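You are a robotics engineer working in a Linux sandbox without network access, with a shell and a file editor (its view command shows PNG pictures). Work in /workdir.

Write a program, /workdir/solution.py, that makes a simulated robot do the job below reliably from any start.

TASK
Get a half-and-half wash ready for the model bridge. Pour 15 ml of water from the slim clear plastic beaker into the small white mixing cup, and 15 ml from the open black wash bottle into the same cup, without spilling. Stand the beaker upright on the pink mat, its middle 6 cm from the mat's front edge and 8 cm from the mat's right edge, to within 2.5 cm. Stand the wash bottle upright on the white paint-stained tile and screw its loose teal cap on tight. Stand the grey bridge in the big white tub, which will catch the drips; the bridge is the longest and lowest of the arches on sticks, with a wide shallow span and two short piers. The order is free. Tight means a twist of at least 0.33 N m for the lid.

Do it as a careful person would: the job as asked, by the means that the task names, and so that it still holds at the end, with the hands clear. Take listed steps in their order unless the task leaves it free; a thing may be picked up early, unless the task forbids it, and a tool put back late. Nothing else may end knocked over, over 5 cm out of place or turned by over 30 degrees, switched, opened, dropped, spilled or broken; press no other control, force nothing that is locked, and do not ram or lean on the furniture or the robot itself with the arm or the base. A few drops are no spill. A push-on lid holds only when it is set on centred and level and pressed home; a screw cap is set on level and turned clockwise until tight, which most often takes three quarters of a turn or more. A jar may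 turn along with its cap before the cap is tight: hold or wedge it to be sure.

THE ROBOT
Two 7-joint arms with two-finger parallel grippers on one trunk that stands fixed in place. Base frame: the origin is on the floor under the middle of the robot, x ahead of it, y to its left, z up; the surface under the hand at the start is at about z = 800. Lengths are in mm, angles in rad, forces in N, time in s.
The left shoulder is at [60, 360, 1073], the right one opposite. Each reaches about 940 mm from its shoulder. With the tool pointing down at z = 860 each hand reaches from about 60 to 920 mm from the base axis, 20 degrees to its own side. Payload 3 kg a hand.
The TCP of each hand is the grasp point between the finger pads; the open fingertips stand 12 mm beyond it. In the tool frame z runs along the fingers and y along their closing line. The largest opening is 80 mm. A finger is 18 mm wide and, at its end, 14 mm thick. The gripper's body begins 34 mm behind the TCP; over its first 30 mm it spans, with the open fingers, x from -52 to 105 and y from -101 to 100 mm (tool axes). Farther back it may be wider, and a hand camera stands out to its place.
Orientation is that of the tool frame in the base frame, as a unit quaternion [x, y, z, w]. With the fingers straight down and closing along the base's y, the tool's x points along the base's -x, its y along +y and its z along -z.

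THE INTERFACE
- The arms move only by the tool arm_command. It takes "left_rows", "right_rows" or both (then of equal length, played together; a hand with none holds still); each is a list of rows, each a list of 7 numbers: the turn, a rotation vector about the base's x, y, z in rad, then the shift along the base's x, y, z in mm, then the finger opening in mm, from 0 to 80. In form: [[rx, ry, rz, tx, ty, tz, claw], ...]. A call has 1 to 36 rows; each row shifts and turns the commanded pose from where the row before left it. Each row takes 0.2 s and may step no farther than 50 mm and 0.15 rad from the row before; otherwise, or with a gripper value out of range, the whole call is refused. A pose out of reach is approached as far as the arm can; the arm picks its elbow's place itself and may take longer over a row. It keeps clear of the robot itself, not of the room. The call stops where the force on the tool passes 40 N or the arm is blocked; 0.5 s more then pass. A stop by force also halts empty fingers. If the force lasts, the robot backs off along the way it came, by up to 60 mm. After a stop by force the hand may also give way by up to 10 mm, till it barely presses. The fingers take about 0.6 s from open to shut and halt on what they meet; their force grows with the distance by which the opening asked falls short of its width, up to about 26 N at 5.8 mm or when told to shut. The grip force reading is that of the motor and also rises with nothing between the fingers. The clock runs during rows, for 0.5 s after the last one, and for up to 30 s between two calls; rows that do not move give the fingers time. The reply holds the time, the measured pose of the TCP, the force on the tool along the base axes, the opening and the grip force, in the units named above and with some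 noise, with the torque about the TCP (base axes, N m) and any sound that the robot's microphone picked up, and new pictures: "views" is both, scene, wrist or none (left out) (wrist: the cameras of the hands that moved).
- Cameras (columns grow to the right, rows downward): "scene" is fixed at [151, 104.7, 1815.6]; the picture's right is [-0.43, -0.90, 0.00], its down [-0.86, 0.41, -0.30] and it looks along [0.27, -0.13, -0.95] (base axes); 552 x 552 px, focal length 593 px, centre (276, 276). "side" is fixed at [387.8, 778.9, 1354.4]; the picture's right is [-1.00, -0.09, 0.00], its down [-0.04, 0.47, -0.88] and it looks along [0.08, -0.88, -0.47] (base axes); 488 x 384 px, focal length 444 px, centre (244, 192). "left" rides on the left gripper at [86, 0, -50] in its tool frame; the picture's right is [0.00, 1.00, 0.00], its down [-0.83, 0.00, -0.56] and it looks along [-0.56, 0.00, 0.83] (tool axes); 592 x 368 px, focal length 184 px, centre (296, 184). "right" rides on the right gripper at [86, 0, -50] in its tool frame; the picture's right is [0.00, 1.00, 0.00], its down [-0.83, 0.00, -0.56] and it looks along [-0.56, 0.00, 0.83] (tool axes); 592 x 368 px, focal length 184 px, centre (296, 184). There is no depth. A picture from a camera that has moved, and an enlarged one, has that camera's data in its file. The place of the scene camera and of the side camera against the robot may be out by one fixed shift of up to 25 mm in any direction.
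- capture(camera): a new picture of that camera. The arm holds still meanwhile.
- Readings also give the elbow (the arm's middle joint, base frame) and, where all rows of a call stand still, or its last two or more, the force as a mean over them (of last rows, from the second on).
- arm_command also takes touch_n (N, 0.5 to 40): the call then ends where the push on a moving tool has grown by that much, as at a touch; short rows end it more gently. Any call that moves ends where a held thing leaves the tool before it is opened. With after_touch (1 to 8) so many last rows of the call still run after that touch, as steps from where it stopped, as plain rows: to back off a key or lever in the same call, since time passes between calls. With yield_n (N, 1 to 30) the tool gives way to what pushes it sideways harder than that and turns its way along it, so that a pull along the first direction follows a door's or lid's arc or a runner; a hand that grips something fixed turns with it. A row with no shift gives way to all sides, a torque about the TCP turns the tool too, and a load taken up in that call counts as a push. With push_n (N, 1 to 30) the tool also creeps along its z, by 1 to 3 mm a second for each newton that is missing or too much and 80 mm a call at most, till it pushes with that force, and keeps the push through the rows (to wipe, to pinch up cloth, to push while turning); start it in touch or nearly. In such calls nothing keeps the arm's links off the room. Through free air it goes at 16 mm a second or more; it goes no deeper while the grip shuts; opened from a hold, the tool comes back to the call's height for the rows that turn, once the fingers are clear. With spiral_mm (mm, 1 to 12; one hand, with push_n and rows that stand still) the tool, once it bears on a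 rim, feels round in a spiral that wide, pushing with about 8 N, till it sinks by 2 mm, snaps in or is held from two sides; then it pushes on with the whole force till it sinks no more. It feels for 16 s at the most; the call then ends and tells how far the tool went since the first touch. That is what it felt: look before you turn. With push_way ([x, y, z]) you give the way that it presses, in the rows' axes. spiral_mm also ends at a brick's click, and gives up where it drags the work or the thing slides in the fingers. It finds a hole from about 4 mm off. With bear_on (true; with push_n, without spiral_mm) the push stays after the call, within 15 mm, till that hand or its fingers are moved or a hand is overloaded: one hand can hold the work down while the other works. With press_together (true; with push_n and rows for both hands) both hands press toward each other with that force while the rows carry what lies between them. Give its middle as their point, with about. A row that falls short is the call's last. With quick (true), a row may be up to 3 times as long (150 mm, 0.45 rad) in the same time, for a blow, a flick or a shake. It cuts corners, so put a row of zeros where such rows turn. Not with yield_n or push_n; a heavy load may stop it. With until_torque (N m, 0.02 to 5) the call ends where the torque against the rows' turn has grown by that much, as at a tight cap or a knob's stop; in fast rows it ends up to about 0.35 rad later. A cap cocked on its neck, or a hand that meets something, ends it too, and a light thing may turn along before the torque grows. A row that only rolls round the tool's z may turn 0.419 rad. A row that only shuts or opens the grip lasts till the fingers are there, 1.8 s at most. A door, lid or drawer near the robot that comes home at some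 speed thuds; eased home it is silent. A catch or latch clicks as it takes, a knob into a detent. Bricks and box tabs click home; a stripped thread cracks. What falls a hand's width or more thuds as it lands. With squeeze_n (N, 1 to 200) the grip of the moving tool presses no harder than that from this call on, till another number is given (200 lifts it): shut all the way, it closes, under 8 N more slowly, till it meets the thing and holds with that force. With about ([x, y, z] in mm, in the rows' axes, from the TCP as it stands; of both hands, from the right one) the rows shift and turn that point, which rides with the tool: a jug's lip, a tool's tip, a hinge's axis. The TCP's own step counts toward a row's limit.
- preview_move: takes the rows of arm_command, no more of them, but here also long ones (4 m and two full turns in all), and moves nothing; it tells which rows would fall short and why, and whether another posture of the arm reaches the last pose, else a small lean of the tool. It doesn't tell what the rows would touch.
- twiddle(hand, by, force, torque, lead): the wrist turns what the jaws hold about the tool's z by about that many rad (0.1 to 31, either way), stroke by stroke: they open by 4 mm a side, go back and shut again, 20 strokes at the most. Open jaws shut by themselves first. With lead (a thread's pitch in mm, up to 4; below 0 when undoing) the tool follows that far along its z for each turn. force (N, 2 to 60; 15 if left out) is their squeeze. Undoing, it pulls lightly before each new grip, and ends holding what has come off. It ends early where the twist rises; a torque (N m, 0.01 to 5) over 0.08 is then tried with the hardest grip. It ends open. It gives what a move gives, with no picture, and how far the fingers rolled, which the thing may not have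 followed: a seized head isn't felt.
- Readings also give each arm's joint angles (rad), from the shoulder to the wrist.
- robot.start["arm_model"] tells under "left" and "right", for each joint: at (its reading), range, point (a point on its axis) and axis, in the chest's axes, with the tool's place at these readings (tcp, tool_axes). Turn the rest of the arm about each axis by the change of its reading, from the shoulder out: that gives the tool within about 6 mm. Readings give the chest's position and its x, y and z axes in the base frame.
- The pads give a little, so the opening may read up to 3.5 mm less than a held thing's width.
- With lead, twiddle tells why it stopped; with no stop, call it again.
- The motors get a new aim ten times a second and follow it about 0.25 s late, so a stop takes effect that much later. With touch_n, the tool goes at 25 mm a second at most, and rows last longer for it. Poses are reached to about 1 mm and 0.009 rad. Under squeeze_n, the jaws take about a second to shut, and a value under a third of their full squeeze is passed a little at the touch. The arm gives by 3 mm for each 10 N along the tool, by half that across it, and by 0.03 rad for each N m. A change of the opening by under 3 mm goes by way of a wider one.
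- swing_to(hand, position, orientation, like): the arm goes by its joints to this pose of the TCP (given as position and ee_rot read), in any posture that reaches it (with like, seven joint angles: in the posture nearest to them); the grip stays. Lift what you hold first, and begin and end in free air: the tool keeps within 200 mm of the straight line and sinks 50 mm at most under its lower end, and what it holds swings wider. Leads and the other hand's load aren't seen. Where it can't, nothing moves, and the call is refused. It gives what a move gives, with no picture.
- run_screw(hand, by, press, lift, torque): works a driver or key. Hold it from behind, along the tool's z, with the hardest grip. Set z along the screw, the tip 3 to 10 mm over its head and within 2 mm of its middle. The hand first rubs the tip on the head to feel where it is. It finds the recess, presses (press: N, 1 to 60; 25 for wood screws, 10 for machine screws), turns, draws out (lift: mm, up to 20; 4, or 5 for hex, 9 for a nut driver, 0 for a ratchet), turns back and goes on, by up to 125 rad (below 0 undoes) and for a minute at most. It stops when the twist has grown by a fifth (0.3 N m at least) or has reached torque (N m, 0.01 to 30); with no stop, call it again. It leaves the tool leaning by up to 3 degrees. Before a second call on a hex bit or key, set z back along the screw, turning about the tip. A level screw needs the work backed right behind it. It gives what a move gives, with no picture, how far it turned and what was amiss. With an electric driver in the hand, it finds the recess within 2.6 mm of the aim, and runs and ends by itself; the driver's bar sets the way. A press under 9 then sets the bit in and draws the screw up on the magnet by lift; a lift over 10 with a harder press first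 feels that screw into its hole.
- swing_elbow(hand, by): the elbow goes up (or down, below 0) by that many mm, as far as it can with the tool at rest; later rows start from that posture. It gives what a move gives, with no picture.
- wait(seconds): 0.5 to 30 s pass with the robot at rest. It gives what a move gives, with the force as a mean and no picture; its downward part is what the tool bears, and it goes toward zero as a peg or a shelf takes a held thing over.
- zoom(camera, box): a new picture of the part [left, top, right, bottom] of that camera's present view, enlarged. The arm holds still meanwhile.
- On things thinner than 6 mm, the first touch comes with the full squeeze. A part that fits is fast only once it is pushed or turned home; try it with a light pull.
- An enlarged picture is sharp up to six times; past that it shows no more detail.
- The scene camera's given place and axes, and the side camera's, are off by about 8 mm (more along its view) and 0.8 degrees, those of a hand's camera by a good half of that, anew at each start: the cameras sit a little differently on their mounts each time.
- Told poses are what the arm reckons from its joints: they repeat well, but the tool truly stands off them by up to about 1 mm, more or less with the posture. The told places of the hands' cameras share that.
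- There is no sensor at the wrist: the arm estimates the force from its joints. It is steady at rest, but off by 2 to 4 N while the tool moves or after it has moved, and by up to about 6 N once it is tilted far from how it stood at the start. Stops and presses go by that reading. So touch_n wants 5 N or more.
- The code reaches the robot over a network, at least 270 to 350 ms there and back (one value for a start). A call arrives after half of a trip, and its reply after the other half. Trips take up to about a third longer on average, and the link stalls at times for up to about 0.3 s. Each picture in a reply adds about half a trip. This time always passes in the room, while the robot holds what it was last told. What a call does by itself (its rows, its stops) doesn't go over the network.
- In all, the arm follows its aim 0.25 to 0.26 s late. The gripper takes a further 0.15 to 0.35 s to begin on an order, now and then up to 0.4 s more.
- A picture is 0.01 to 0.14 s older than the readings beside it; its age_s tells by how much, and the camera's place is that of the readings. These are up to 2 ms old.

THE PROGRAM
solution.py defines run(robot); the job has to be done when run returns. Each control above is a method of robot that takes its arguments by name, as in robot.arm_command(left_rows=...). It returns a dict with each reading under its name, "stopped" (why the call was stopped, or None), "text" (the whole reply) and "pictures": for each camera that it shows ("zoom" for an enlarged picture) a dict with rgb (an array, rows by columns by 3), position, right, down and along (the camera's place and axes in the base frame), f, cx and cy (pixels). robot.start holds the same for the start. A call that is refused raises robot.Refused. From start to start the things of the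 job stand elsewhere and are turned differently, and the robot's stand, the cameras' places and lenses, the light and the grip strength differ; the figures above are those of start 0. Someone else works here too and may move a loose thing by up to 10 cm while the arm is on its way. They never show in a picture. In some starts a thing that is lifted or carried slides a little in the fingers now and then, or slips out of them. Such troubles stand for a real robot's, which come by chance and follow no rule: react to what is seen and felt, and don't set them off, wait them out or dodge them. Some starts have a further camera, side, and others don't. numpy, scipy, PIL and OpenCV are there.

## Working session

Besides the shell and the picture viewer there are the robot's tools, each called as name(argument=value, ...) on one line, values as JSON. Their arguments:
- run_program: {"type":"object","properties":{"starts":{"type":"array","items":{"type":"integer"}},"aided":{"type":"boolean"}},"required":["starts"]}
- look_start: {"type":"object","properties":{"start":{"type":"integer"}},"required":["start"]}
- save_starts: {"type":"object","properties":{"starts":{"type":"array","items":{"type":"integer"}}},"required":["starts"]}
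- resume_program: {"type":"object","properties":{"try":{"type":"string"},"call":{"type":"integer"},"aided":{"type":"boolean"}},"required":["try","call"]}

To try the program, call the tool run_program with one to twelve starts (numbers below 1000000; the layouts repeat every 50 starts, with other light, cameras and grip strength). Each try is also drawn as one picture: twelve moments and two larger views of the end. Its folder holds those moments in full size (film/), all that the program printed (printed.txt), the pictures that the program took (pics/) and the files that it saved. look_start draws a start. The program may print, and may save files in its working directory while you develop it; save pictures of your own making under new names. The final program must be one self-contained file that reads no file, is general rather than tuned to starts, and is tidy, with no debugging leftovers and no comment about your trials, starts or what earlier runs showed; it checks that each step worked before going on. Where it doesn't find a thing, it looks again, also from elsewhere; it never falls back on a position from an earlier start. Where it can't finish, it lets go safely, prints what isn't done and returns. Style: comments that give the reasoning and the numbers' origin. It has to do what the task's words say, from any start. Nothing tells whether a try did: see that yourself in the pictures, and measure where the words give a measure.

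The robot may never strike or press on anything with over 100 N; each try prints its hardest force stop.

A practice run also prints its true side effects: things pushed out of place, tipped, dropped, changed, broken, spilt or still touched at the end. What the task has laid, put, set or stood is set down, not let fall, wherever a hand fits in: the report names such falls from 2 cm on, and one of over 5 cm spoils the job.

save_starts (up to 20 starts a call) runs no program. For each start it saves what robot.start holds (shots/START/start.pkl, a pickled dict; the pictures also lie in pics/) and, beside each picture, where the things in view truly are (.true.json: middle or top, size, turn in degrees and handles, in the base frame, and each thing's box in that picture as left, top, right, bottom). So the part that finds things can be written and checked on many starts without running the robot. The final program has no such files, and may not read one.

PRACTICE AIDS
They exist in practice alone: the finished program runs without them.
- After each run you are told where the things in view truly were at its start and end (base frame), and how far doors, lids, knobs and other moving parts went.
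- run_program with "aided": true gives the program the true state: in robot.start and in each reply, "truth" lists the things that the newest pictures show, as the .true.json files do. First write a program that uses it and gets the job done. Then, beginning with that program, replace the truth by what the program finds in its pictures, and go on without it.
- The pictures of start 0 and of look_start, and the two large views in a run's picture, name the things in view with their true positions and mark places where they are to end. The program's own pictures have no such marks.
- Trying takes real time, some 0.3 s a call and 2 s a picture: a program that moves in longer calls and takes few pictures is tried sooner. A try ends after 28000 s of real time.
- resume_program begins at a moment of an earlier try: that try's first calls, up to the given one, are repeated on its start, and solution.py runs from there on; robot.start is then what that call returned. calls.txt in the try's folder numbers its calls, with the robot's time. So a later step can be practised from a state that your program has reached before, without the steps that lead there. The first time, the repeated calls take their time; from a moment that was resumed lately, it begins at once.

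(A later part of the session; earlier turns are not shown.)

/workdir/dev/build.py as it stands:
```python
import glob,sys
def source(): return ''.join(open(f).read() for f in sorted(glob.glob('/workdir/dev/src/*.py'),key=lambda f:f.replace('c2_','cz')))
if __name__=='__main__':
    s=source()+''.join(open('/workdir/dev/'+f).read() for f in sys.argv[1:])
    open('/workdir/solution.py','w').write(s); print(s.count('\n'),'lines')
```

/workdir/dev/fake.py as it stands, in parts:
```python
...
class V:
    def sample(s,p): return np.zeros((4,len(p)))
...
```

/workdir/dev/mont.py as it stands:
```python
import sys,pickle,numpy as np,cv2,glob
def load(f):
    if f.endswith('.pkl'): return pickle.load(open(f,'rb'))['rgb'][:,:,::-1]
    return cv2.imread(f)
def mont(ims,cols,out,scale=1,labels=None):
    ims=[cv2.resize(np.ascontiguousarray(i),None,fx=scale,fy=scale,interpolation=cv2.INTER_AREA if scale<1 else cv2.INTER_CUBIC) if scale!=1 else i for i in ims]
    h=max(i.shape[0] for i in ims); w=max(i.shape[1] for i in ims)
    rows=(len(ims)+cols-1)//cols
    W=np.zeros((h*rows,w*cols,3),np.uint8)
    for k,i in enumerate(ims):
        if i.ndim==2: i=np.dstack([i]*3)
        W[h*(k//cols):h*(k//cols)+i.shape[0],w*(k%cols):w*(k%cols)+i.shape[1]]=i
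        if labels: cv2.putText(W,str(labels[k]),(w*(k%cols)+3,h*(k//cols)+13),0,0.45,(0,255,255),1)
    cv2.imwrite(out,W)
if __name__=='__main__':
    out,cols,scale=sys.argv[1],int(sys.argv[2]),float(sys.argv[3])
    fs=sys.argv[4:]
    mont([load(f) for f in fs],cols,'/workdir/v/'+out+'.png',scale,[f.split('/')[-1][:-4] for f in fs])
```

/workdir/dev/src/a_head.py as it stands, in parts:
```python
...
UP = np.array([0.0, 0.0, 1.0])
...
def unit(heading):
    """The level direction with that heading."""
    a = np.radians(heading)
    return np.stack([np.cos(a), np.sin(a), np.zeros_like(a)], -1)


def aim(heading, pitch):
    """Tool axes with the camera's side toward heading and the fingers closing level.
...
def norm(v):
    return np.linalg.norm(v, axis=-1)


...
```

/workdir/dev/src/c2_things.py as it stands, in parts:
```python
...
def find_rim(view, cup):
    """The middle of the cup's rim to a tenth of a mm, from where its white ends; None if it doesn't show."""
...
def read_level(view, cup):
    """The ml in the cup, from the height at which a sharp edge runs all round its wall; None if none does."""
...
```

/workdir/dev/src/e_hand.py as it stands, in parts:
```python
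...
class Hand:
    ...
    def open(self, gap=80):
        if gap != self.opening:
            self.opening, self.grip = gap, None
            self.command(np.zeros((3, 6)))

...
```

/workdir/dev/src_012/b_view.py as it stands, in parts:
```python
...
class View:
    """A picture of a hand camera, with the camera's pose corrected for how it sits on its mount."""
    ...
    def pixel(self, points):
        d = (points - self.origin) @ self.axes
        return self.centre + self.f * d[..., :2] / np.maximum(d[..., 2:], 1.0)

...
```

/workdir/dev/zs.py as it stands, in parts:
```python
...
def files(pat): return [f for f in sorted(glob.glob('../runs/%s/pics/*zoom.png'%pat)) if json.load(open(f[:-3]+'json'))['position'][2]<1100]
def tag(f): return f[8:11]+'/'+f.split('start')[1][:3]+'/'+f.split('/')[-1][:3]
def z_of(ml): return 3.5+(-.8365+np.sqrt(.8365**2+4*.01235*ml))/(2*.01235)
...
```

```bash
cd /workdir/dev; python3 - <<'E'
import cv2,pickle,glob
from mont import mont
ims=[];tags=[]
for d in sorted(glob.glob('../runs/045*')):
    for n in ('bo1s','bo2s','be1s','be2s','bo0v','bo2v','be0v','be2v'):
        try: G=pickle.load(open(d+'/g_%s.pkl'%n,'rb'))
        except OSError: ims.append(ims[-1]*0); tags.append(''); continue
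        im=G['zoom']['rgb'][:,:,::-1]; s=225/max(im.shape); ims.append(cv2.resize(im,None,fx=s,fy=s,interpolation=cv2.INTER_AREA)); tags.append(d[-3:]+n+' f%d'%G['zoom']['f'])
mont(ims,8,'../v/p.png',1,tags)
print(G['truth']['water beaker'])
E
```

```text
{'name': 'water beaker', 'centre': [408.0, -126.0, 858.0], 'size': [56.0, 55.0, 72.0], 'yaw': 156.0, 'tilt': 30, 'foot_top_z': [808.0, 907.0]}
```

View /workdir/v/p.png

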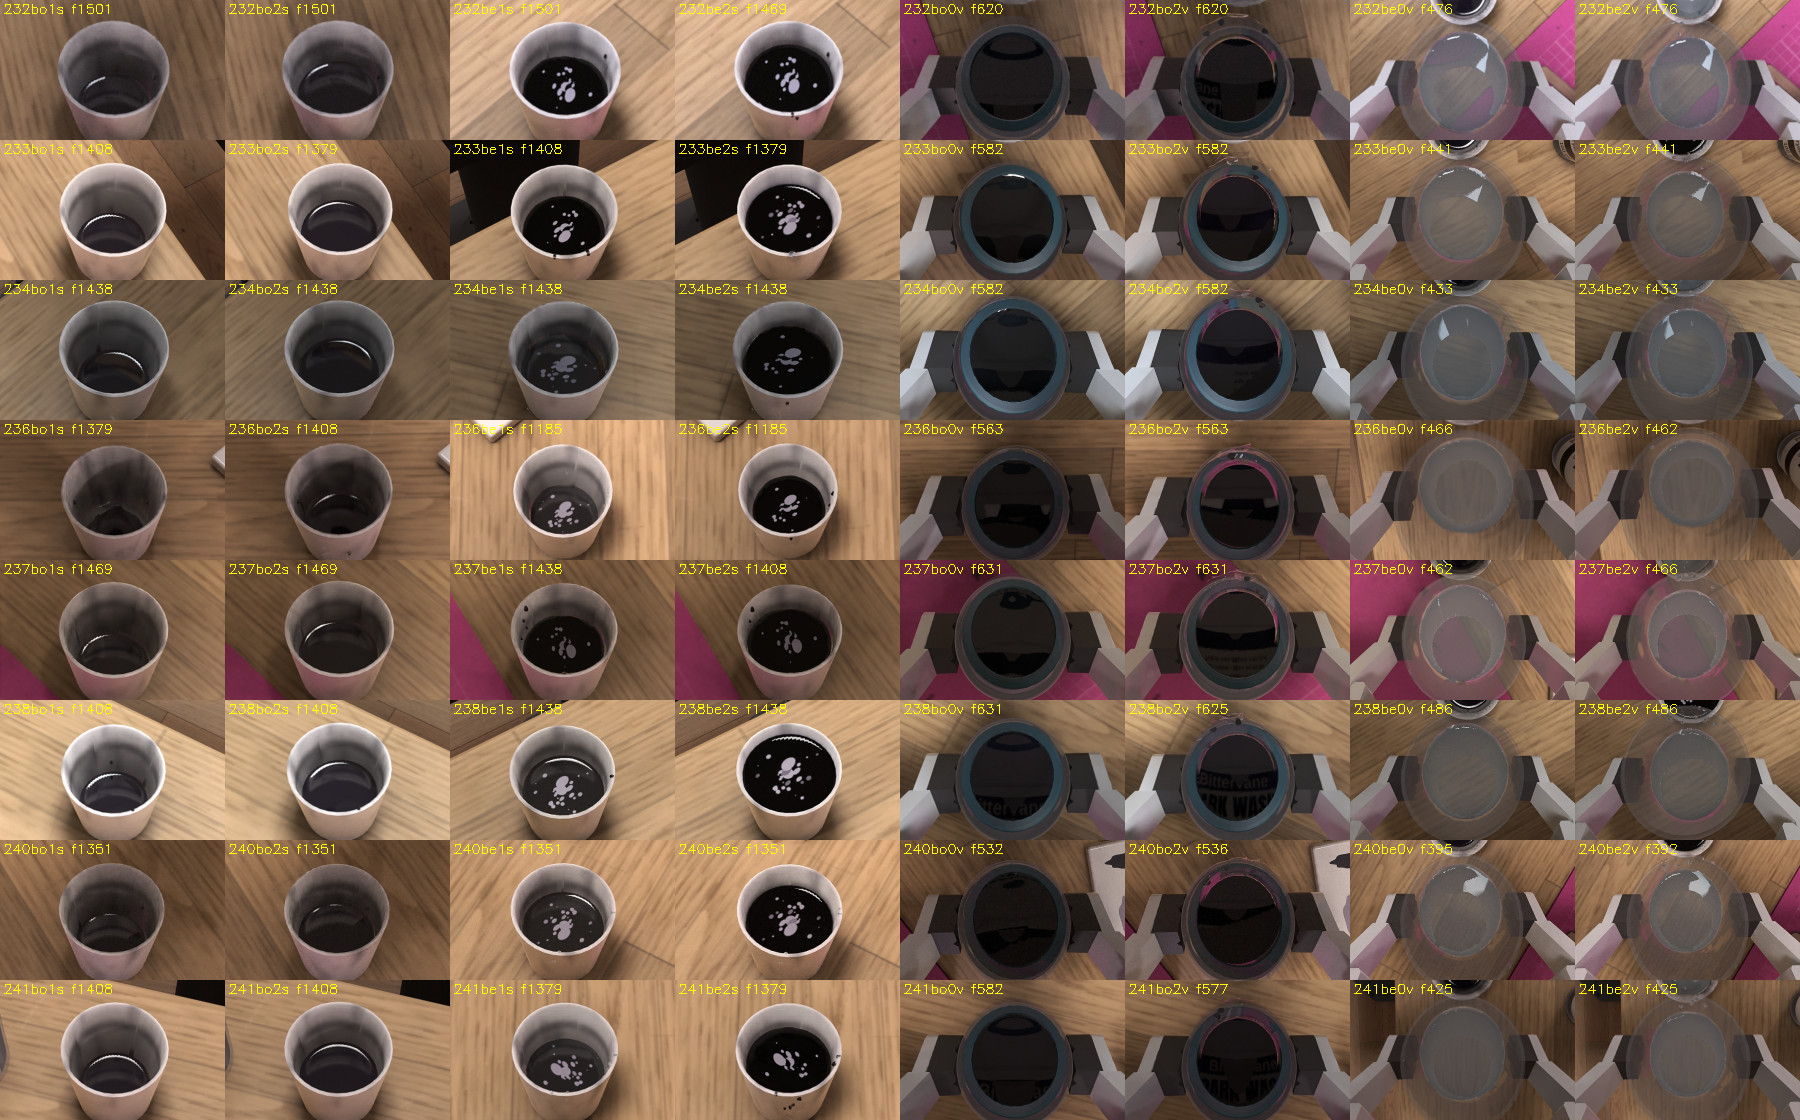

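```bash
cd /workdir/dev; cat > gg.py <<'E'
from zs import *
from scipy.optimize import minimize
np.set_printoptions(precision=1,suppress=True,linewidth=200)
def G_(d,n):
    G=pickle.load(open(d+'/g_%s.pkl'%n,'rb')); G['v']=View(G['zoom'],G['mount'],G['wood'],200); G['w']=View(G['wide'],G['mount'],G['wood'],200)
    pt,pitch=G['grip']; G['R']=G['axes']@aim(0,pitch).T; G['to']=lambda p:G['tcp']+(p-pt)@G['R'].T
    return G
def water(G,x,ang,d=0):
    # x: shift x,y, level on the axis, pivot
    up=G['R'].T@UP; Rp=Rotation.from_rotvec([0,np.radians(x[3]),0]).as_matrix(); up=Rp.T@up
    w=unit(ang); k=-(w@up)/up[2]; r0,fl=23.,.0425
    z=(x[2]+k*r0)/(1-k*fl); p=w*(r0+fl*z+d)[:,None]+z[:,None]*UP
    return G['to']((p-53*UP)@Rp.T+53*UP+[x[0],x[1],0])
def fitw(G,v,x0=None,piv=0):
    ang=np.arange(0,360,3.)
    def sc(x,w):
        a,b=v.sample(water(G,x,ang,-w)),v.sample(water(G,x,ang,w)); return np.clip((a-b)[1],-.1,.25).mean()
    if x0 is None:
        c=[np.array([a,b,h,piv]) for a in range(-6,9) for b in range(-2,3) for h in range(30,52,2)]; x0=max(c,key=lambda x:sc(x,1.2))
    x=x0[:3].astype(float)
    for w in (.8,.4): x=minimize(lambda y:-sc(np.r_[y,piv],w),x,method='Nelder-Mead',options=dict(initial_simplex=x+np.r_[np.zeros((1,3)),np.diag([.5,.5,1.5])],xatol=.02,fatol=1e-5)).x
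    return np.r_[x,piv],sc(np.r_[x,piv],.4)
def vol(h): return np.pi/3*h*(23**2+23*(23+.0425*h)+(23+.0425*h)**2)/1000
if __name__=='__main__':
  ims=[];tags=[]
  for d in sorted(glob.glob('../runs/'+sys.argv[1])):
    o=[d[-3:]];V=[]
    for k in range(3):
        G=G_(d,'be%dv'%k); x,s=fitw(G,G['v']); V.append(vol(x[2])); t=G['truth']['water beaker']
        o+=[x[:3],'t%s/%.1f'%(t.get('tilt'),G['grip'][1]-G['pose'][4]),(G['R'].T@(t['centre']-G['to'](36*UP)))[::2]]
        im=G['v'].rgb[:,:,::-1].copy()
        for q in G['v'].pixel(water(G,x,np.arange(0,360,10))): cv2.circle(im,tuple(np.int32(q)),1,(0,255,0),-1)
        for q in G['v'].pixel(G['to'](72*UP+27.5*unit(np.arange(0,360,10)))): cv2.circle(im,tuple(np.int32(q)),1,(0,0,255),-1)
        ims.append(im[:,110:480]); tags.append(d[-3:])
    L=[]
    for n in ('bo1t','bo2t','be1t','be2t'):
        G=G_(d,n); L.append(read_level(G['v'],type('C',(),dict(place=G['cup']))) or 0)
    print(*o,'| true',V[0]-np.array(V[1:]),'read',np.array(L[2:])-L[1],np.array(L),'shut %.1f'%(G['shut'][4]-G['grip'][1]))
  mont(ims,6,'../v/p.png',.85,tags)
E
python3 gg.py '045*'
```

```text
232 [-1.5  0.3 45.9] t30/29.9 [-0.6  0.1] [-1.9  0.2 41.3] t30/30.2 [-0.8  0.7] [-1.1  0.1 36.5] t30/30.2 [-0.2  0. ] | true [ 9.  18.2] read [ 6.8 16. ] [ 5.  14.2 21.  30.2] shut -0.2
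233 [ 0.5 -0.3 46. ] t30/30.2 [ 0.8 -0.3] [ 0.4 -0.3 42.6] t30/29.7 [ 0.9 -0.4] [ 0.7 -0.2 37.6] t30/30.2 [ 0.6 -0.5] | true [ 6.6 16.1] read [ 6.9 16.1] [ 5.8 15.4 22.3 31.6] shut 0.0
234 [-0.1 -1.1 45. ] t30/30.0 [-0.7 -0.2] [ 0.4 -0.8 42.8] t30/30.2 [-0.9 -0.9] [ 0.2 -0.8 37.2] t30/30.0 [-0.7 -0.7] | true [ 4.3 15. ] read [ 4.4 14.5] [ 7.6 16.3 20.7 30.8] shut -0.2
236 [-1.  -0.6 47.1] t30/29.9 [-0.1  0.8] [-0.4 -0.3 44.7] t30/30.2 [0.6 0.3] [-0.5 -0.7 40.1] t30/30.0 [0.1 0.3] | true [ 4.8 13.6] read [ 3.4 12.2] [ 1.5  7.  10.4 19.2] shut -0.1
237 [ 0.7 -0.5 46.6] t30/29.9 [0. 0.] [ 0.7 -0.2 42.6] t30/30.1 [0.4 0.3] [ 1.  -0.4 37.7] t30/30.2 [0.7 0.1] | true [ 7.8 17.1] read [ 7.4 15.3] [ 6.  15.  22.3 30.2] shut -0.2
238 [ 1.9  0.3 45.5] t30/30.0 [ 1.8 -0.1] [ 1.6  0.7 41.6] t30/30.1 [ 1.8 -0.2] [ 1.   0.7 38.4] t34/30.1 [1.2 6.3] | true [ 7.5 13.6] read [ 6.5 26.5] [ 5.8 14.2 20.7 40.7] shut -0.3
240 [ 0.4  0.5 45.9] t30/30.0 [ 0.1 -1. ] [ 0.1  0.4 41.6] t30/30.0 [ 0.1 -1. ] [-0.1  0.3 37. ] t30/29.7 [-0.3 -1.4] | true [ 8.4 17.2] read [ 7.4 15.7] [ 6.4 15.  22.3 30.7] shut -0.0
241 [-0.  -0.  46.6] t30/30.2 [-0.2 -0.7] [-0.1 -0.6 44.6] t30/29.8 [-0.9 -0.5] [ 0.  -0.2 38. ] t30/30.2 [-0.6 -0. ] | true [ 4.1 16.7] read [ 2.6 13.6] [ 6.  14.6 17.2 28.2] shut 0.1
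```

View /workdir/v/p.png

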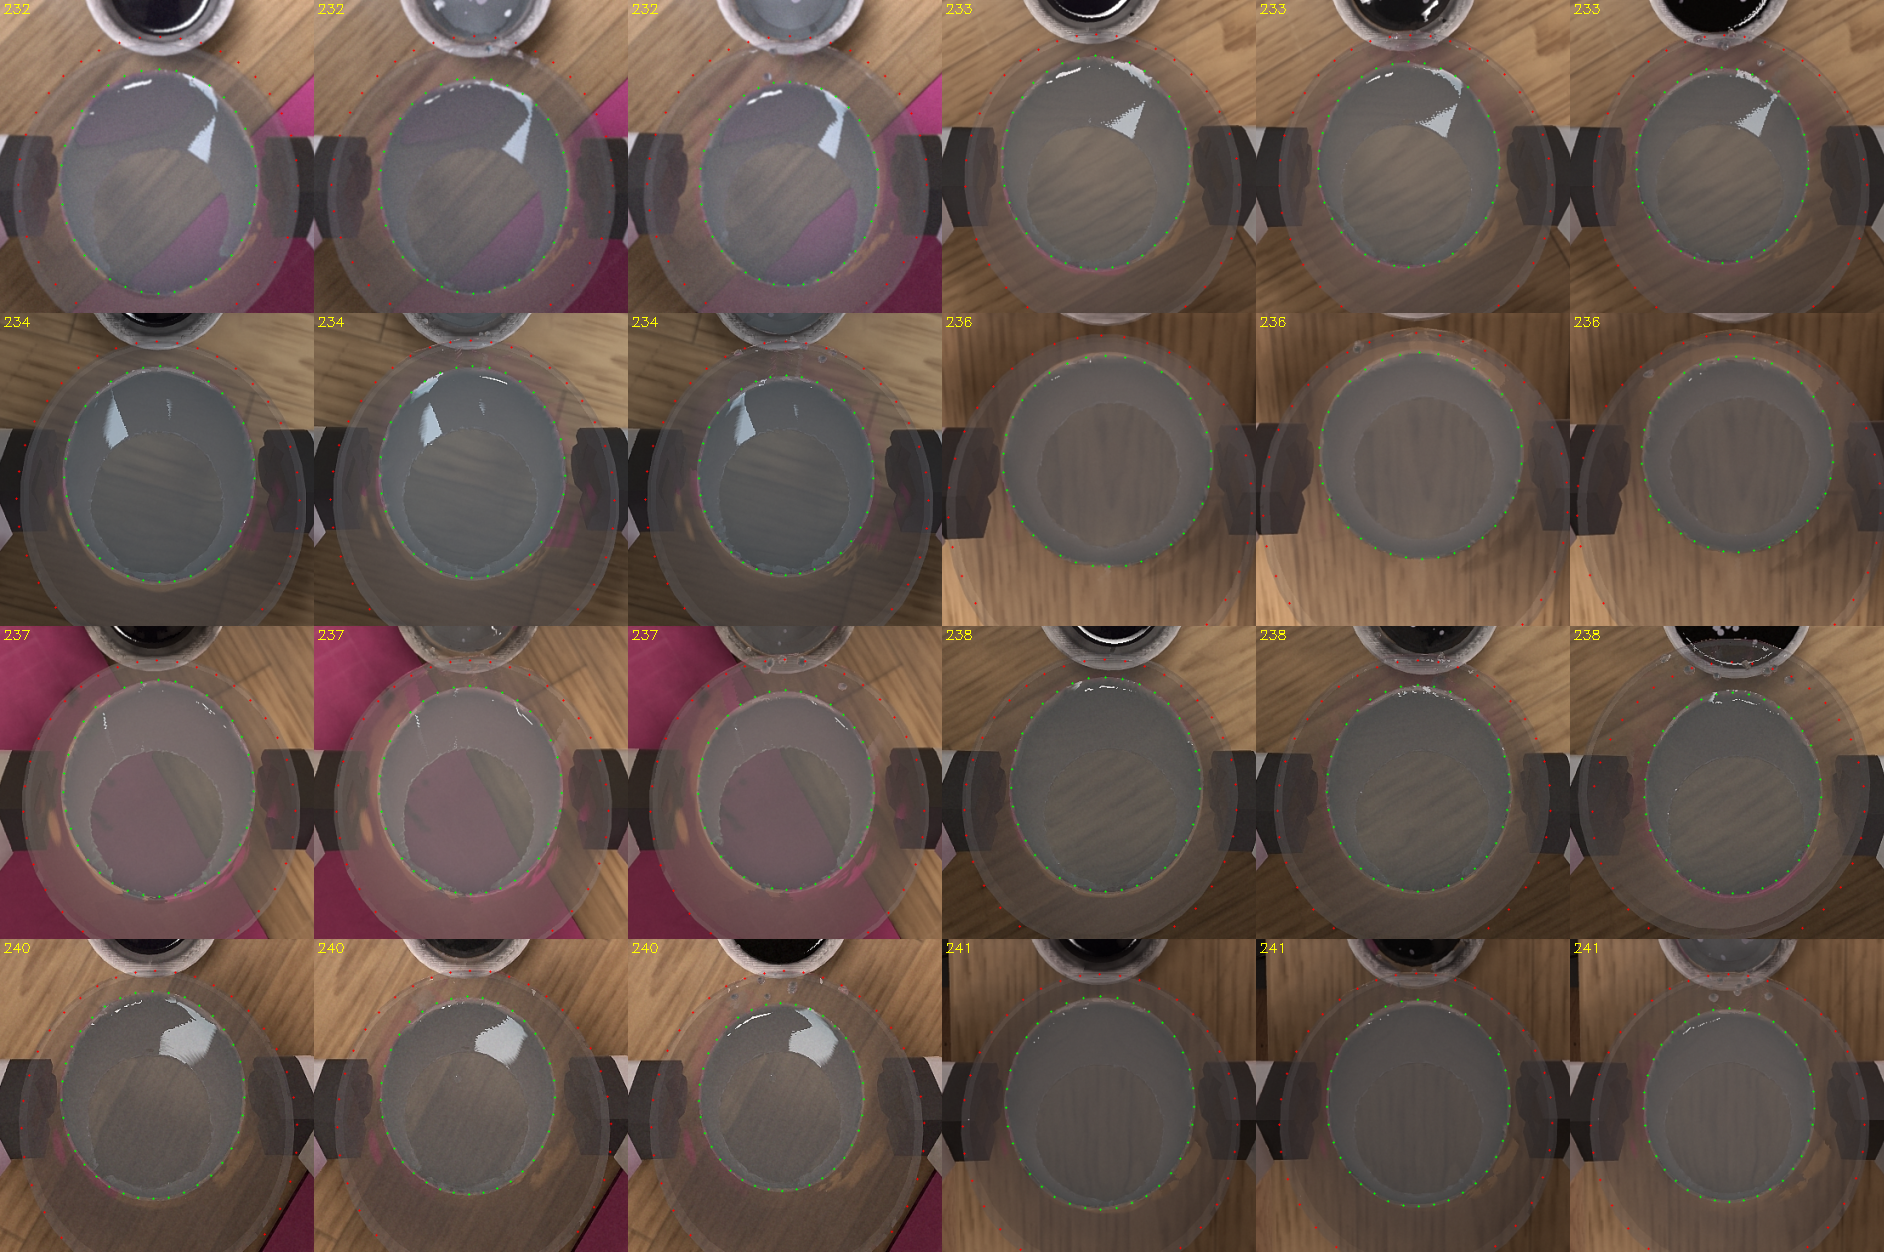

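```bash
cd /workdir/dev; cat > gb.py <<'E'
from gg import *
ims=[];tags=[]
for d in sorted(glob.glob('../runs/'+sys.argv[1])):
    o=[d[-3:]]
    for k in range(3):
        G=G_(d,'bo%dv'%k); t=G['truth']['wash bottle']
        o+=['t%s/%.1f'%(t.get('tilt'),G['grip'][1]-G['pose'][4]),(G['R'].T@(t['centre']-G['to'](45*UP)))]
        im=np.uint8(255*(G['v'].rgb[:,:,::-1]/255)**.6).copy()
        for r,z,c in ((14,90,(0,0,255)),(14,73.5,(0,255,0)),(17,73.5,(0,255,0)),(22,57,(0,255,255))):
          for q in G['v'].pixel(G['to'](z*UP+r*unit(np.arange(0,360,15)))): cv2.circle(im,tuple(np.int32(q)),1,c,-1)
        ims.append(im[:,110:480]); tags.append(d[-3:])
    print(*o,G['grip'],'shut %.1f'%(G['shut'][4]-G['grip'][1]),'yaw rel',(t['yaw']-G['pose'][3])%360//1, 'beaker pitch',G_(d,'be0v')['grip'][1])
mont(ims,6,'../v/p.png',.85,tags)
E
python3 gb.py '045*'; grep -v "search\|plan " ../runs/045_start236/log.txt | sed -n 34,56p | cut -c1-230
```

```text
232 t40/40.1 [-0.7 -0.7 -0.3] t40/39.9 [-0.  -0.5  0.2] t40/40.0 [-0.5 -0.2 -0.1] (array([-3.5,  0. , 54.9]), 62) shut -0.0 yaw rel 197.0 beaker pitch 62
233 t40/40.0 [ 0.2 -0.1  0.3] t40/40.0 [ 0.8 -0.2 -0.1] t40/39.9 [ 1.  -0.1 -0.1] (array([-3.5,  0. , 54.9]), 62) shut 0.1 yaw rel 127.0 beaker pitch 62
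234 t41/40.4 [ 0.7 -0.4  0.5] t40/40.0 [ 0.7  0.4 -0. ] t40/40.2 [ 1.  -0.6 -0. ] (array([-3.5,  0. , 54.9]), 62) shut 0.3 yaw rel 77.0 beaker pitch 62
236 t36/39.9 [ 1.1 -0.  -5. ] t37/40.0 [ 0.8  0.1 -5.3] t37/40.2 [ 1.4  0.6 -5.2] (array([-3.5,  0. , 54.9]), 62) shut -0.1 yaw rel 50.0 beaker pitch 52
237 t40/39.9 [ 1.2 -0.3 -0.8] t40/40.1 [ 1.3 -0.5 -0.8] t40/39.9 [ 1.9  0.3 -0.9] (array([-3.5,  0. , 54.9]), 62) shut -0.4 yaw rel 42.0 beaker pitch 62
238 t40/40.1 [ 1.  -0.2  0.7] t40/40.0 [1.2 0.6 0.3] t39/39.9 [1.2 0.2 0.1] (array([-3.5,  0. , 54.9]), 62) shut -0.4 yaw rel 262.0 beaker pitch 62
240 t40/39.9 [0.7 0.2 0.4] t40/40.4 [ 1.8  0.6 -0.2] t40/40.3 [0.9 0.  0. ] (array([-3.5,  0. , 54.9]), 62) shut -0.2 yaw rel 145.0 beaker pitch 62
241 t40/40.1 [-0.  -0.1 -0.4] t40/39.9 [ 0.3  0.2 -0.3] t40/39.7 [ 0.1  0.3 -0.6] (array([-3.5,  0. , 54.9]), 62) shut -0.1 yaw rel 274.0 beaker pitch 62
35 fetch/take/go r 75.2 [495.4, 89.4, 959.7] q [1.5, 0.42, -0.9, 2.18, 1.89, 1.04, 0.86] F [-2.4, -0.6, -1.8] T -0.16 -0.19 g 42.6 43.0  BOTTLE[495  95 950]132.0/0
36 pour_wash/_pour/go r 79.9 [449.0, -143.7, 959.7] q [1.08, 0.68, -0.88, 1.75, 0.58, 2.09, -0.03] F [0.3, 0.9, 1.9] T -0.11 -0.06 g 42.1 41.7  BOTTLE[ 445 -144  946]-135.0/1
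37 pour_wash/_pour/go r 82.6 [441.7, -144.3, 955.6] q [1.7, 0.1, -1.25, 2.3, 0.27, 1.18, 0.27] F [1.6, 0.3, 0.5] T -0.17 -0.08 g 42.1 42.0  BOTTLE[ 448 -145  942]-128.0/39
38 _pour/look/picture r  HELD [ 0.4 -0.3 -4.6] tilt 39/40
39 pour_wash/_pour/go r 85.3 [442.0, -144.0, 870.4] q [1.49, 0.4, -1.04, 2.32, 0.57, 1.07, 0.04] F [-0.7, 0.0, 0.4] T -0.21 -0.11 g 42.1 41.4  BOTTLE[ 448 -144  856]-129.0/36
40 _pour/look/picture r  HELD [ 1.1 -0.  -5. ] tilt 36/40
41 pour_wash/_pour r 93.2 [442.6, -144.9, 870.4] q [1.49, 0.39, -1.03, 2.33, 0.57, 1.07, 0.04] F [-0.3, -0.4, -0.4] T -0.08 -0.05 g 42.1 41.4  BOTTLE[ 449 -145  856]-129.0/37
42 pour_wash/_pour/picture r  HELD [ 0.8  0.1 -5.3] tilt 37/40
43 pour_wash/_pour/go r 96.4 [442.0, -143.9, 955.5] q [1.7, 0.1, -1.26, 2.31, 0.28, 1.18, 0.27] F [0.0, -1.1, -0.7] T -0.13 -0.03 g 42.1 41.8  BOTTLE[ 448 -144  941]-129.0/36
44 pour_wash/_pour/go r 98.6 [533.5, -144.2, 954.6] q [0.95, 0.8, -0.84, 1.5, 0.61, 2.04, -0.02] F [-0.6, 0.1, 0.6] T -0.23 -0.01 g 42.1 41.9  BOTTLE[ 531 -144  940]-135.0/7
45 pour_wash/_pour/picture r  HELD [ 1.5 -0.3 -4. ] tilt 7/10
46 pour_wash/_pour/go r 101.9 [442.8, -144.4, 955.8] q [1.76, 0.14, -1.33, 2.3, 0.32, 1.2, 0.24] F [1.4, -0.4, -0.3] T -0.17 -0.1 g 42.1 41.7  BOTTLE[ 449 -145  941]-129.0/36
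47 pour_wash/_pour/go r 104.2 [441.5, -144.4, 870.3] q [1.52, 0.42, -1.07, 2.32, 0.6, 1.08, 0.01] F [-0.5, 0.3, 1.6] T -0.06 -0.13 g 42.1 41.5  BOTTLE[ 448 -144  856]-129.0/37
48 pour_wash/_pour r 111.2 [442.0, -144.4, 870.7] q [1.52, 0.41, -1.07, 2.32, 0.59, 1.08, 0.02] F [1.1, 0.4, -1.2] T -0.14 -0.05 g 42.1 41.2 
49 pour_wash/_pour/picture r  HELD [ 1.4  0.6 -5.2] tilt 37/40
50 pour_wash/_pour/go r 114.3 [442.7, -144.3, 955.3] q [1.76, 0.14, -1.32, 2.3, 0.31, 1.18, 0.24] F [0.8, -1.2, -0.7] T -0.18 -0.09 g 42.1 41.4  BOTTLE[ 449 -145  940]-129.0/36
51 pour_wash/_pour/go r 116.5 [533.8, -144.3, 954.7] q [0.94, 0.8, -0.84, 1.49, 0.61, 2.05, -0.02] F [-0.4, 0.6, 1.5] T -0.17 0.11 g 42.1 41.4  BOTTLE[ 531 -145  937]-135.0/3
52 pour_wash/_pour/picture r  HELD [ 2.2  0.6 -7.1] tilt 3/10
53 pour_wash/_pour/go r 119.8 [442.5, -144.3, 955.3] q [1.78, 0.15, -1.34, 2.3, 0.32, 1.19, 0.23] F [2.3, -0.7, 1.2] T -0.22 0.08 g 42.1 40.8  BOTTLE[ 450 -144  938]-130.0/33
54 pour_wash/_pour/go r 122.3 [449.0, -144.5, 960.6] q [1.1, 0.7, -0.9, 1.75, 0.59, 2.09, -0.04] F [-0.3, -1.7, 1.6] T -0.17 -0.28 g 42.1 41.0  BOTTLE[ 443 -145  944]-135.0/7
55 pour_wash/set_down/go r 124.9 [498.9, -211.4, 959.8] q [0.91, 0.71, -0.99, 1.82, 0.85, 2.08, 0.15] F [-1.9, 0.0, 0.4] T -0.14 0.02 g 42.1 41.4  BOTTLE[ 493 -209  943]-165.0/7
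56 pour_wash/set_down/lower r 131.1 [498.9, -211.0, 863.5] q [0.85, 0.88, -0.89, 1.81, 0.93, 1.98, 0.06] F [-1.6, 0.0, 2.6] T -0.16 -0.02 g 42.1 41.0 stopped in row 27 (right hand): touch BOTTLE[ 494 -208  847]-165.0/7
57 pour_wash/set_down/open r 132.8 [498.9, -211.0, 863.5] q [0.85, 0.88, -0.89, 1.81, 0.93, 1.98, 0.06] F [-1.9, -0.2, 2.3] T -0.18 0.01 g 80.0 0.0  BOTTLE[ 489 -211  845]-166.0/0
```

View /workdir/v/p.png

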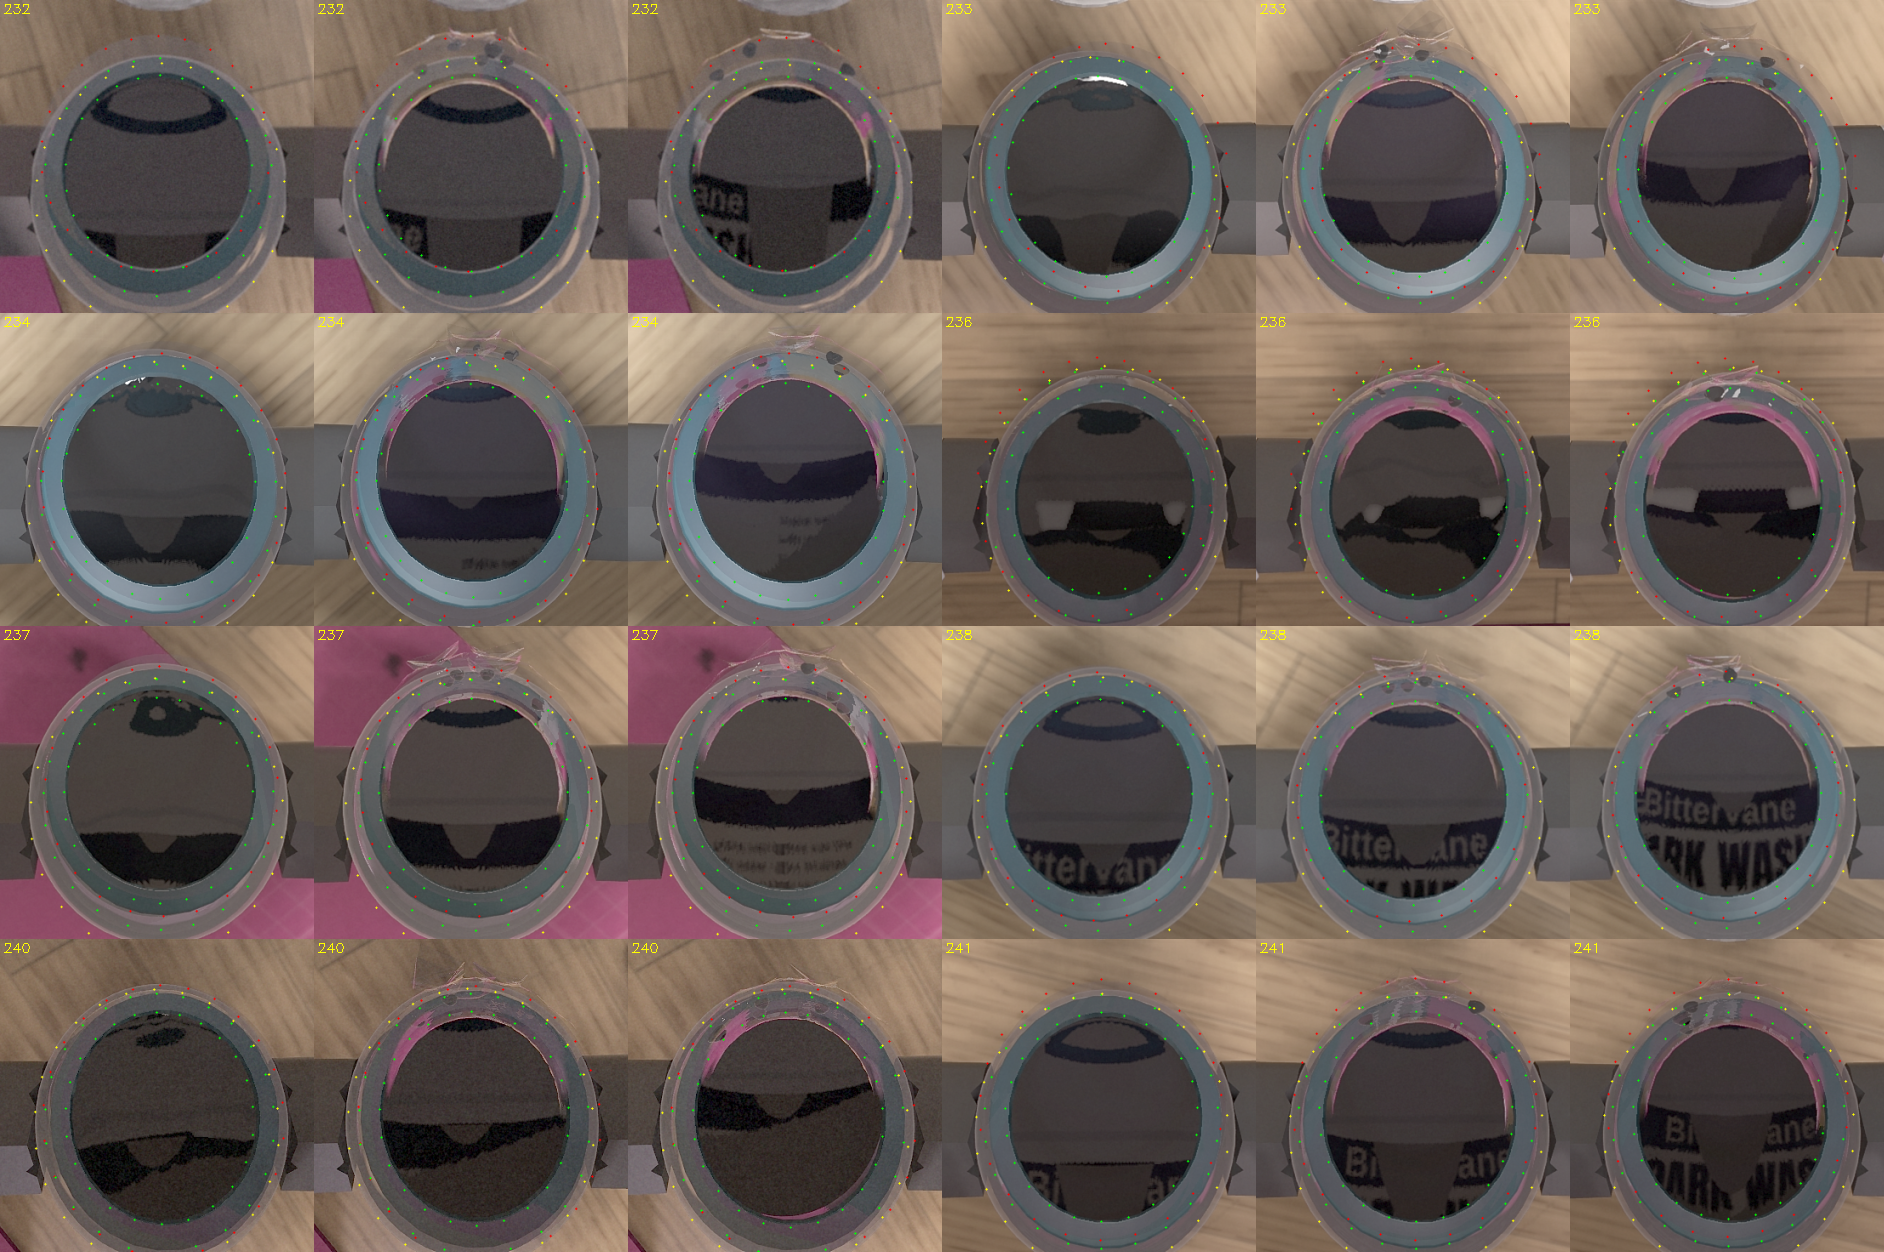

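```bash
cd /workdir/dev; python3 dips2.py | cut -c1-900; cat > mkpol.py <<'E'
from zs import *
D=[]
Z=np.arange(-6,48,.2)
for d in sorted(glob.glob('../runs/02[145]_*')+glob.glob('../runs/03[4569]_*')+glob.glob('../runs/0[4-9][0-9]_*')):
    for f in files(d[8:]):
        v,C=load(f)
        if not (500<v.f<900 and v.rgb.shape[0]==368): continue
        rim=find_rim(v,C)
        if rim is None or abs(rim[2]-842)>6 or norm((rim-C.place)[:2])>6: continue
        pol=v.sample(rim+(Z[:,None,None]-42)*UP+(16+Z[:,None,None]/7)*unit(np.arange(0,360,2)))[:3]
        D.append(dict(f=f,tag=tag(f),pol=pol.astype(np.float32),old=read_level(v,C),eye=v.origin-rim))
pickle.dump(D,open('pol.pkl','wb')); print(len(D))
E
time python3 mkpol.py; cat > showpol.py <<'E'
from zs import *
D=pickle.load(open('pol.pkl','rb')); Z=np.arange(-6,48,.2)
D=[d for d in D if d['old'] is not None]; D.sort(key=lambda d:d['old'])
M=np.array([np.median(d['pol'],2) for d in D])
dL=(M[:,0,4:]-M[:,0,:-4]).T[::-1]; dB=(M[:,1]-M[:,1,235:245].mean(1,keepdims=True))[:,2:-2].T[::-1]
ims=[cv2.resize(np.uint8(np.clip(128+x,0,255)),None,fx=4,fy=2,interpolation=cv2.INTER_NEAREST) for x in (dL*600,dB*900)]
ims=[np.dstack([i]*3) for i in ims]
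for i in ims:
    for k,d in enumerate(D): i[int((47.4-z_of(d['old']))*10),4*k:4*k+4]=(0,0,255)
mont(ims,1,'../v/p.png')
E
python3 showpol.py
```

```text
bo 55 [66.94  2.19  0.2 ] offsets [-0.1  0.  -0.2  0.2 -0.1  0.1 -0.1 -0.  -0.1 -0.1 -0.3 -0.4  0.7 -0.1  3.  -0.6 -0.  -0.  -0.2 -0.2  0.5  0.7  1.  -0.6 -0.6  0.1  1.2 -0.2 -0.3  0.3  3.2 -0.  -0.2  0.2  0.3 -0.   0.1 -0.4 -0.2
  0.3  0.2 -0.2  0.2 -0.2 -0.1 -0.2  0.4  0.4 -0.1 -0.5 -0.3  0.   0.2 -0.  -1.7]
 dip 0 55 open loop med -0.04 mad-sd 0.89 sd 1.22 | fitted mean 0.12 sd 1.02
 dip 1 55 open loop med 0.09 mad-sd 1.09 sd 1.70 | fitted mean 0.07 sd 0.53
 dip 2 24 open loop med 0.17 mad-sd 0.83 sd 2.28 | fitted mean 0.10 sd 0.63
 dip 3 6 open loop med -1.34 mad-sd 3.18 sd 3.43 | fitted mean -0.86 sd 1.20
 e0,e1 [[-4.7, -7.6], [-3.3, -1.3], [-2.4, -2.2], [-1.9, -0.6], [-1.4, -1.0], [-1.2, -1.5], [-0.9, 0.6], [-0.8, -0.1], [-0.6, -1.4], [-0.6, -1.1], [-0.6, -0.9], [-0.6, -0.4], [-0.6, -0.2], [-0.4, -1.8], [-0.4, -1.4], [-0.4, 0.9], [-0.3, 0.1], [-0.2, -0.4], [-0.2, -0.3], [-0.2, -0.0], [-0.2, 0.7], [-0.1, -0.7], [-0.1, 0.2], [-0.1, 0.2], [-0.1, 1.0], [-0.1, 1.2], [-0.1, 1.2], [-0.0, 0.1], [-0.0, 0.9], [-0.0, 1.5], [0.1, -0.6], [0.2, 0.1], [0.2, 0.5], [0.4, -6.5], [0.4, -0.1], [0.4, -0.1], [0.4, -0.1], [0.4, 0.1], [0.6, 0.7], [0.6, 0.8], [0.6, 1.0], [0.8, -1.4], [0.8, -0.0], [0.8, 0.3], [0.8, 0.3], [1.0, -0.3], [1.0, 1.1], [1.0, 1.4], [1.0, 1.4], [1.0, 1.6], [1.0, 2.0], [1.2, 0.1], [1.3, 1.1], [1.4, -0.0], [4.1, 3.6]]
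be 53 [47.29  2.23  0.23] offsets [ 0.8 -0.1  0.8  0.1  0.3  0.4  0.4  0.5  0.1  0.3  0.2 -0.5 -0.9  0.5 -0.2 -0.4  0.1 -0.4  0.7 -1.7 -0.1 -0.2  0.6 -0.1 -0.4 -0.1  0.3  0.6  3.3 -0.6 -0.4 -0.4 -0.4 -0.6 -0.2 -0.  -0.1 -2.2  0.3
  0.   0.6 -0.3  0.3  0.7 -0.4 -0.4  0.1 -0.2  0.4 -0.   0.3 -0.1 -0.5]
 dip 0 53 open loop med 0.07 mad-sd 1.60 sd 1.75 | fitted mean 0.14 sd 0.90
 dip 1 53 open loop med 0.01 mad-sd 1.61 sd 1.97 | fitted mean -0.01 sd 0.84
 dip 2 25 open loop med -0.14 mad-sd 1.17 sd 1.42 | fitted mean 0.10 sd 0.58
 dip 3 6 open loop med -0.18 mad-sd 2.32 sd 1.58 | fitted mean -0.12 sd 0.54
 e0,e1 [[-5.8, -7.7], [-2.3, -0.4], [-1.8, -2.1], [-1.7, -2.0], [-1.7, -0.8], [-1.6, -1.7], [-1.5, -3.2], [-1.5, -0.2], [-1.5, 1.9], [-1.3, -1.4], [-1.2, 0.9], [-1.1, -1.9], [-1.0, -1.9], [-1.0, -0.4], [-0.9, -0.8], [-0.9, -0.3], [-0.9, 2.6], [-0.4, -0.9], [-0.2, -1.3], [-0.2, -1.2], [-0.2, 0.2], [-0.2, 1.0], [-0.2, 2.2], [-0.1, -1.4], [-0.1, -0.8], [-0.0, -2.6], [0.1, -0.5], [0.1, 0.3], [0.1, 1.2], [0.2, 2.3], [0.3, -1.7], [0.4, -0.7], [0.4, 0.9], [0.4, 2.0], [0.6, -2.3], [0.6, 0.3], [0.7, 3.2], [0.8, 0.0], [0.9, 2.1], [1.1, 0.3], [1.2, 0.8], [1.2, 1.4], [1.3, -1.0], [1.4, 0.6], [1.6, -1.1], [1.7, 0.5], [1.7, 0.7], [1.9, 0.7], [1.9, 2.2], [3.3, 1.0], [3.6, 0.6], [4.6, 3.3], [4.9, 4.9]]
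351
real	0m23.243s
user	0m18.710s
sys	0m3.330s
```

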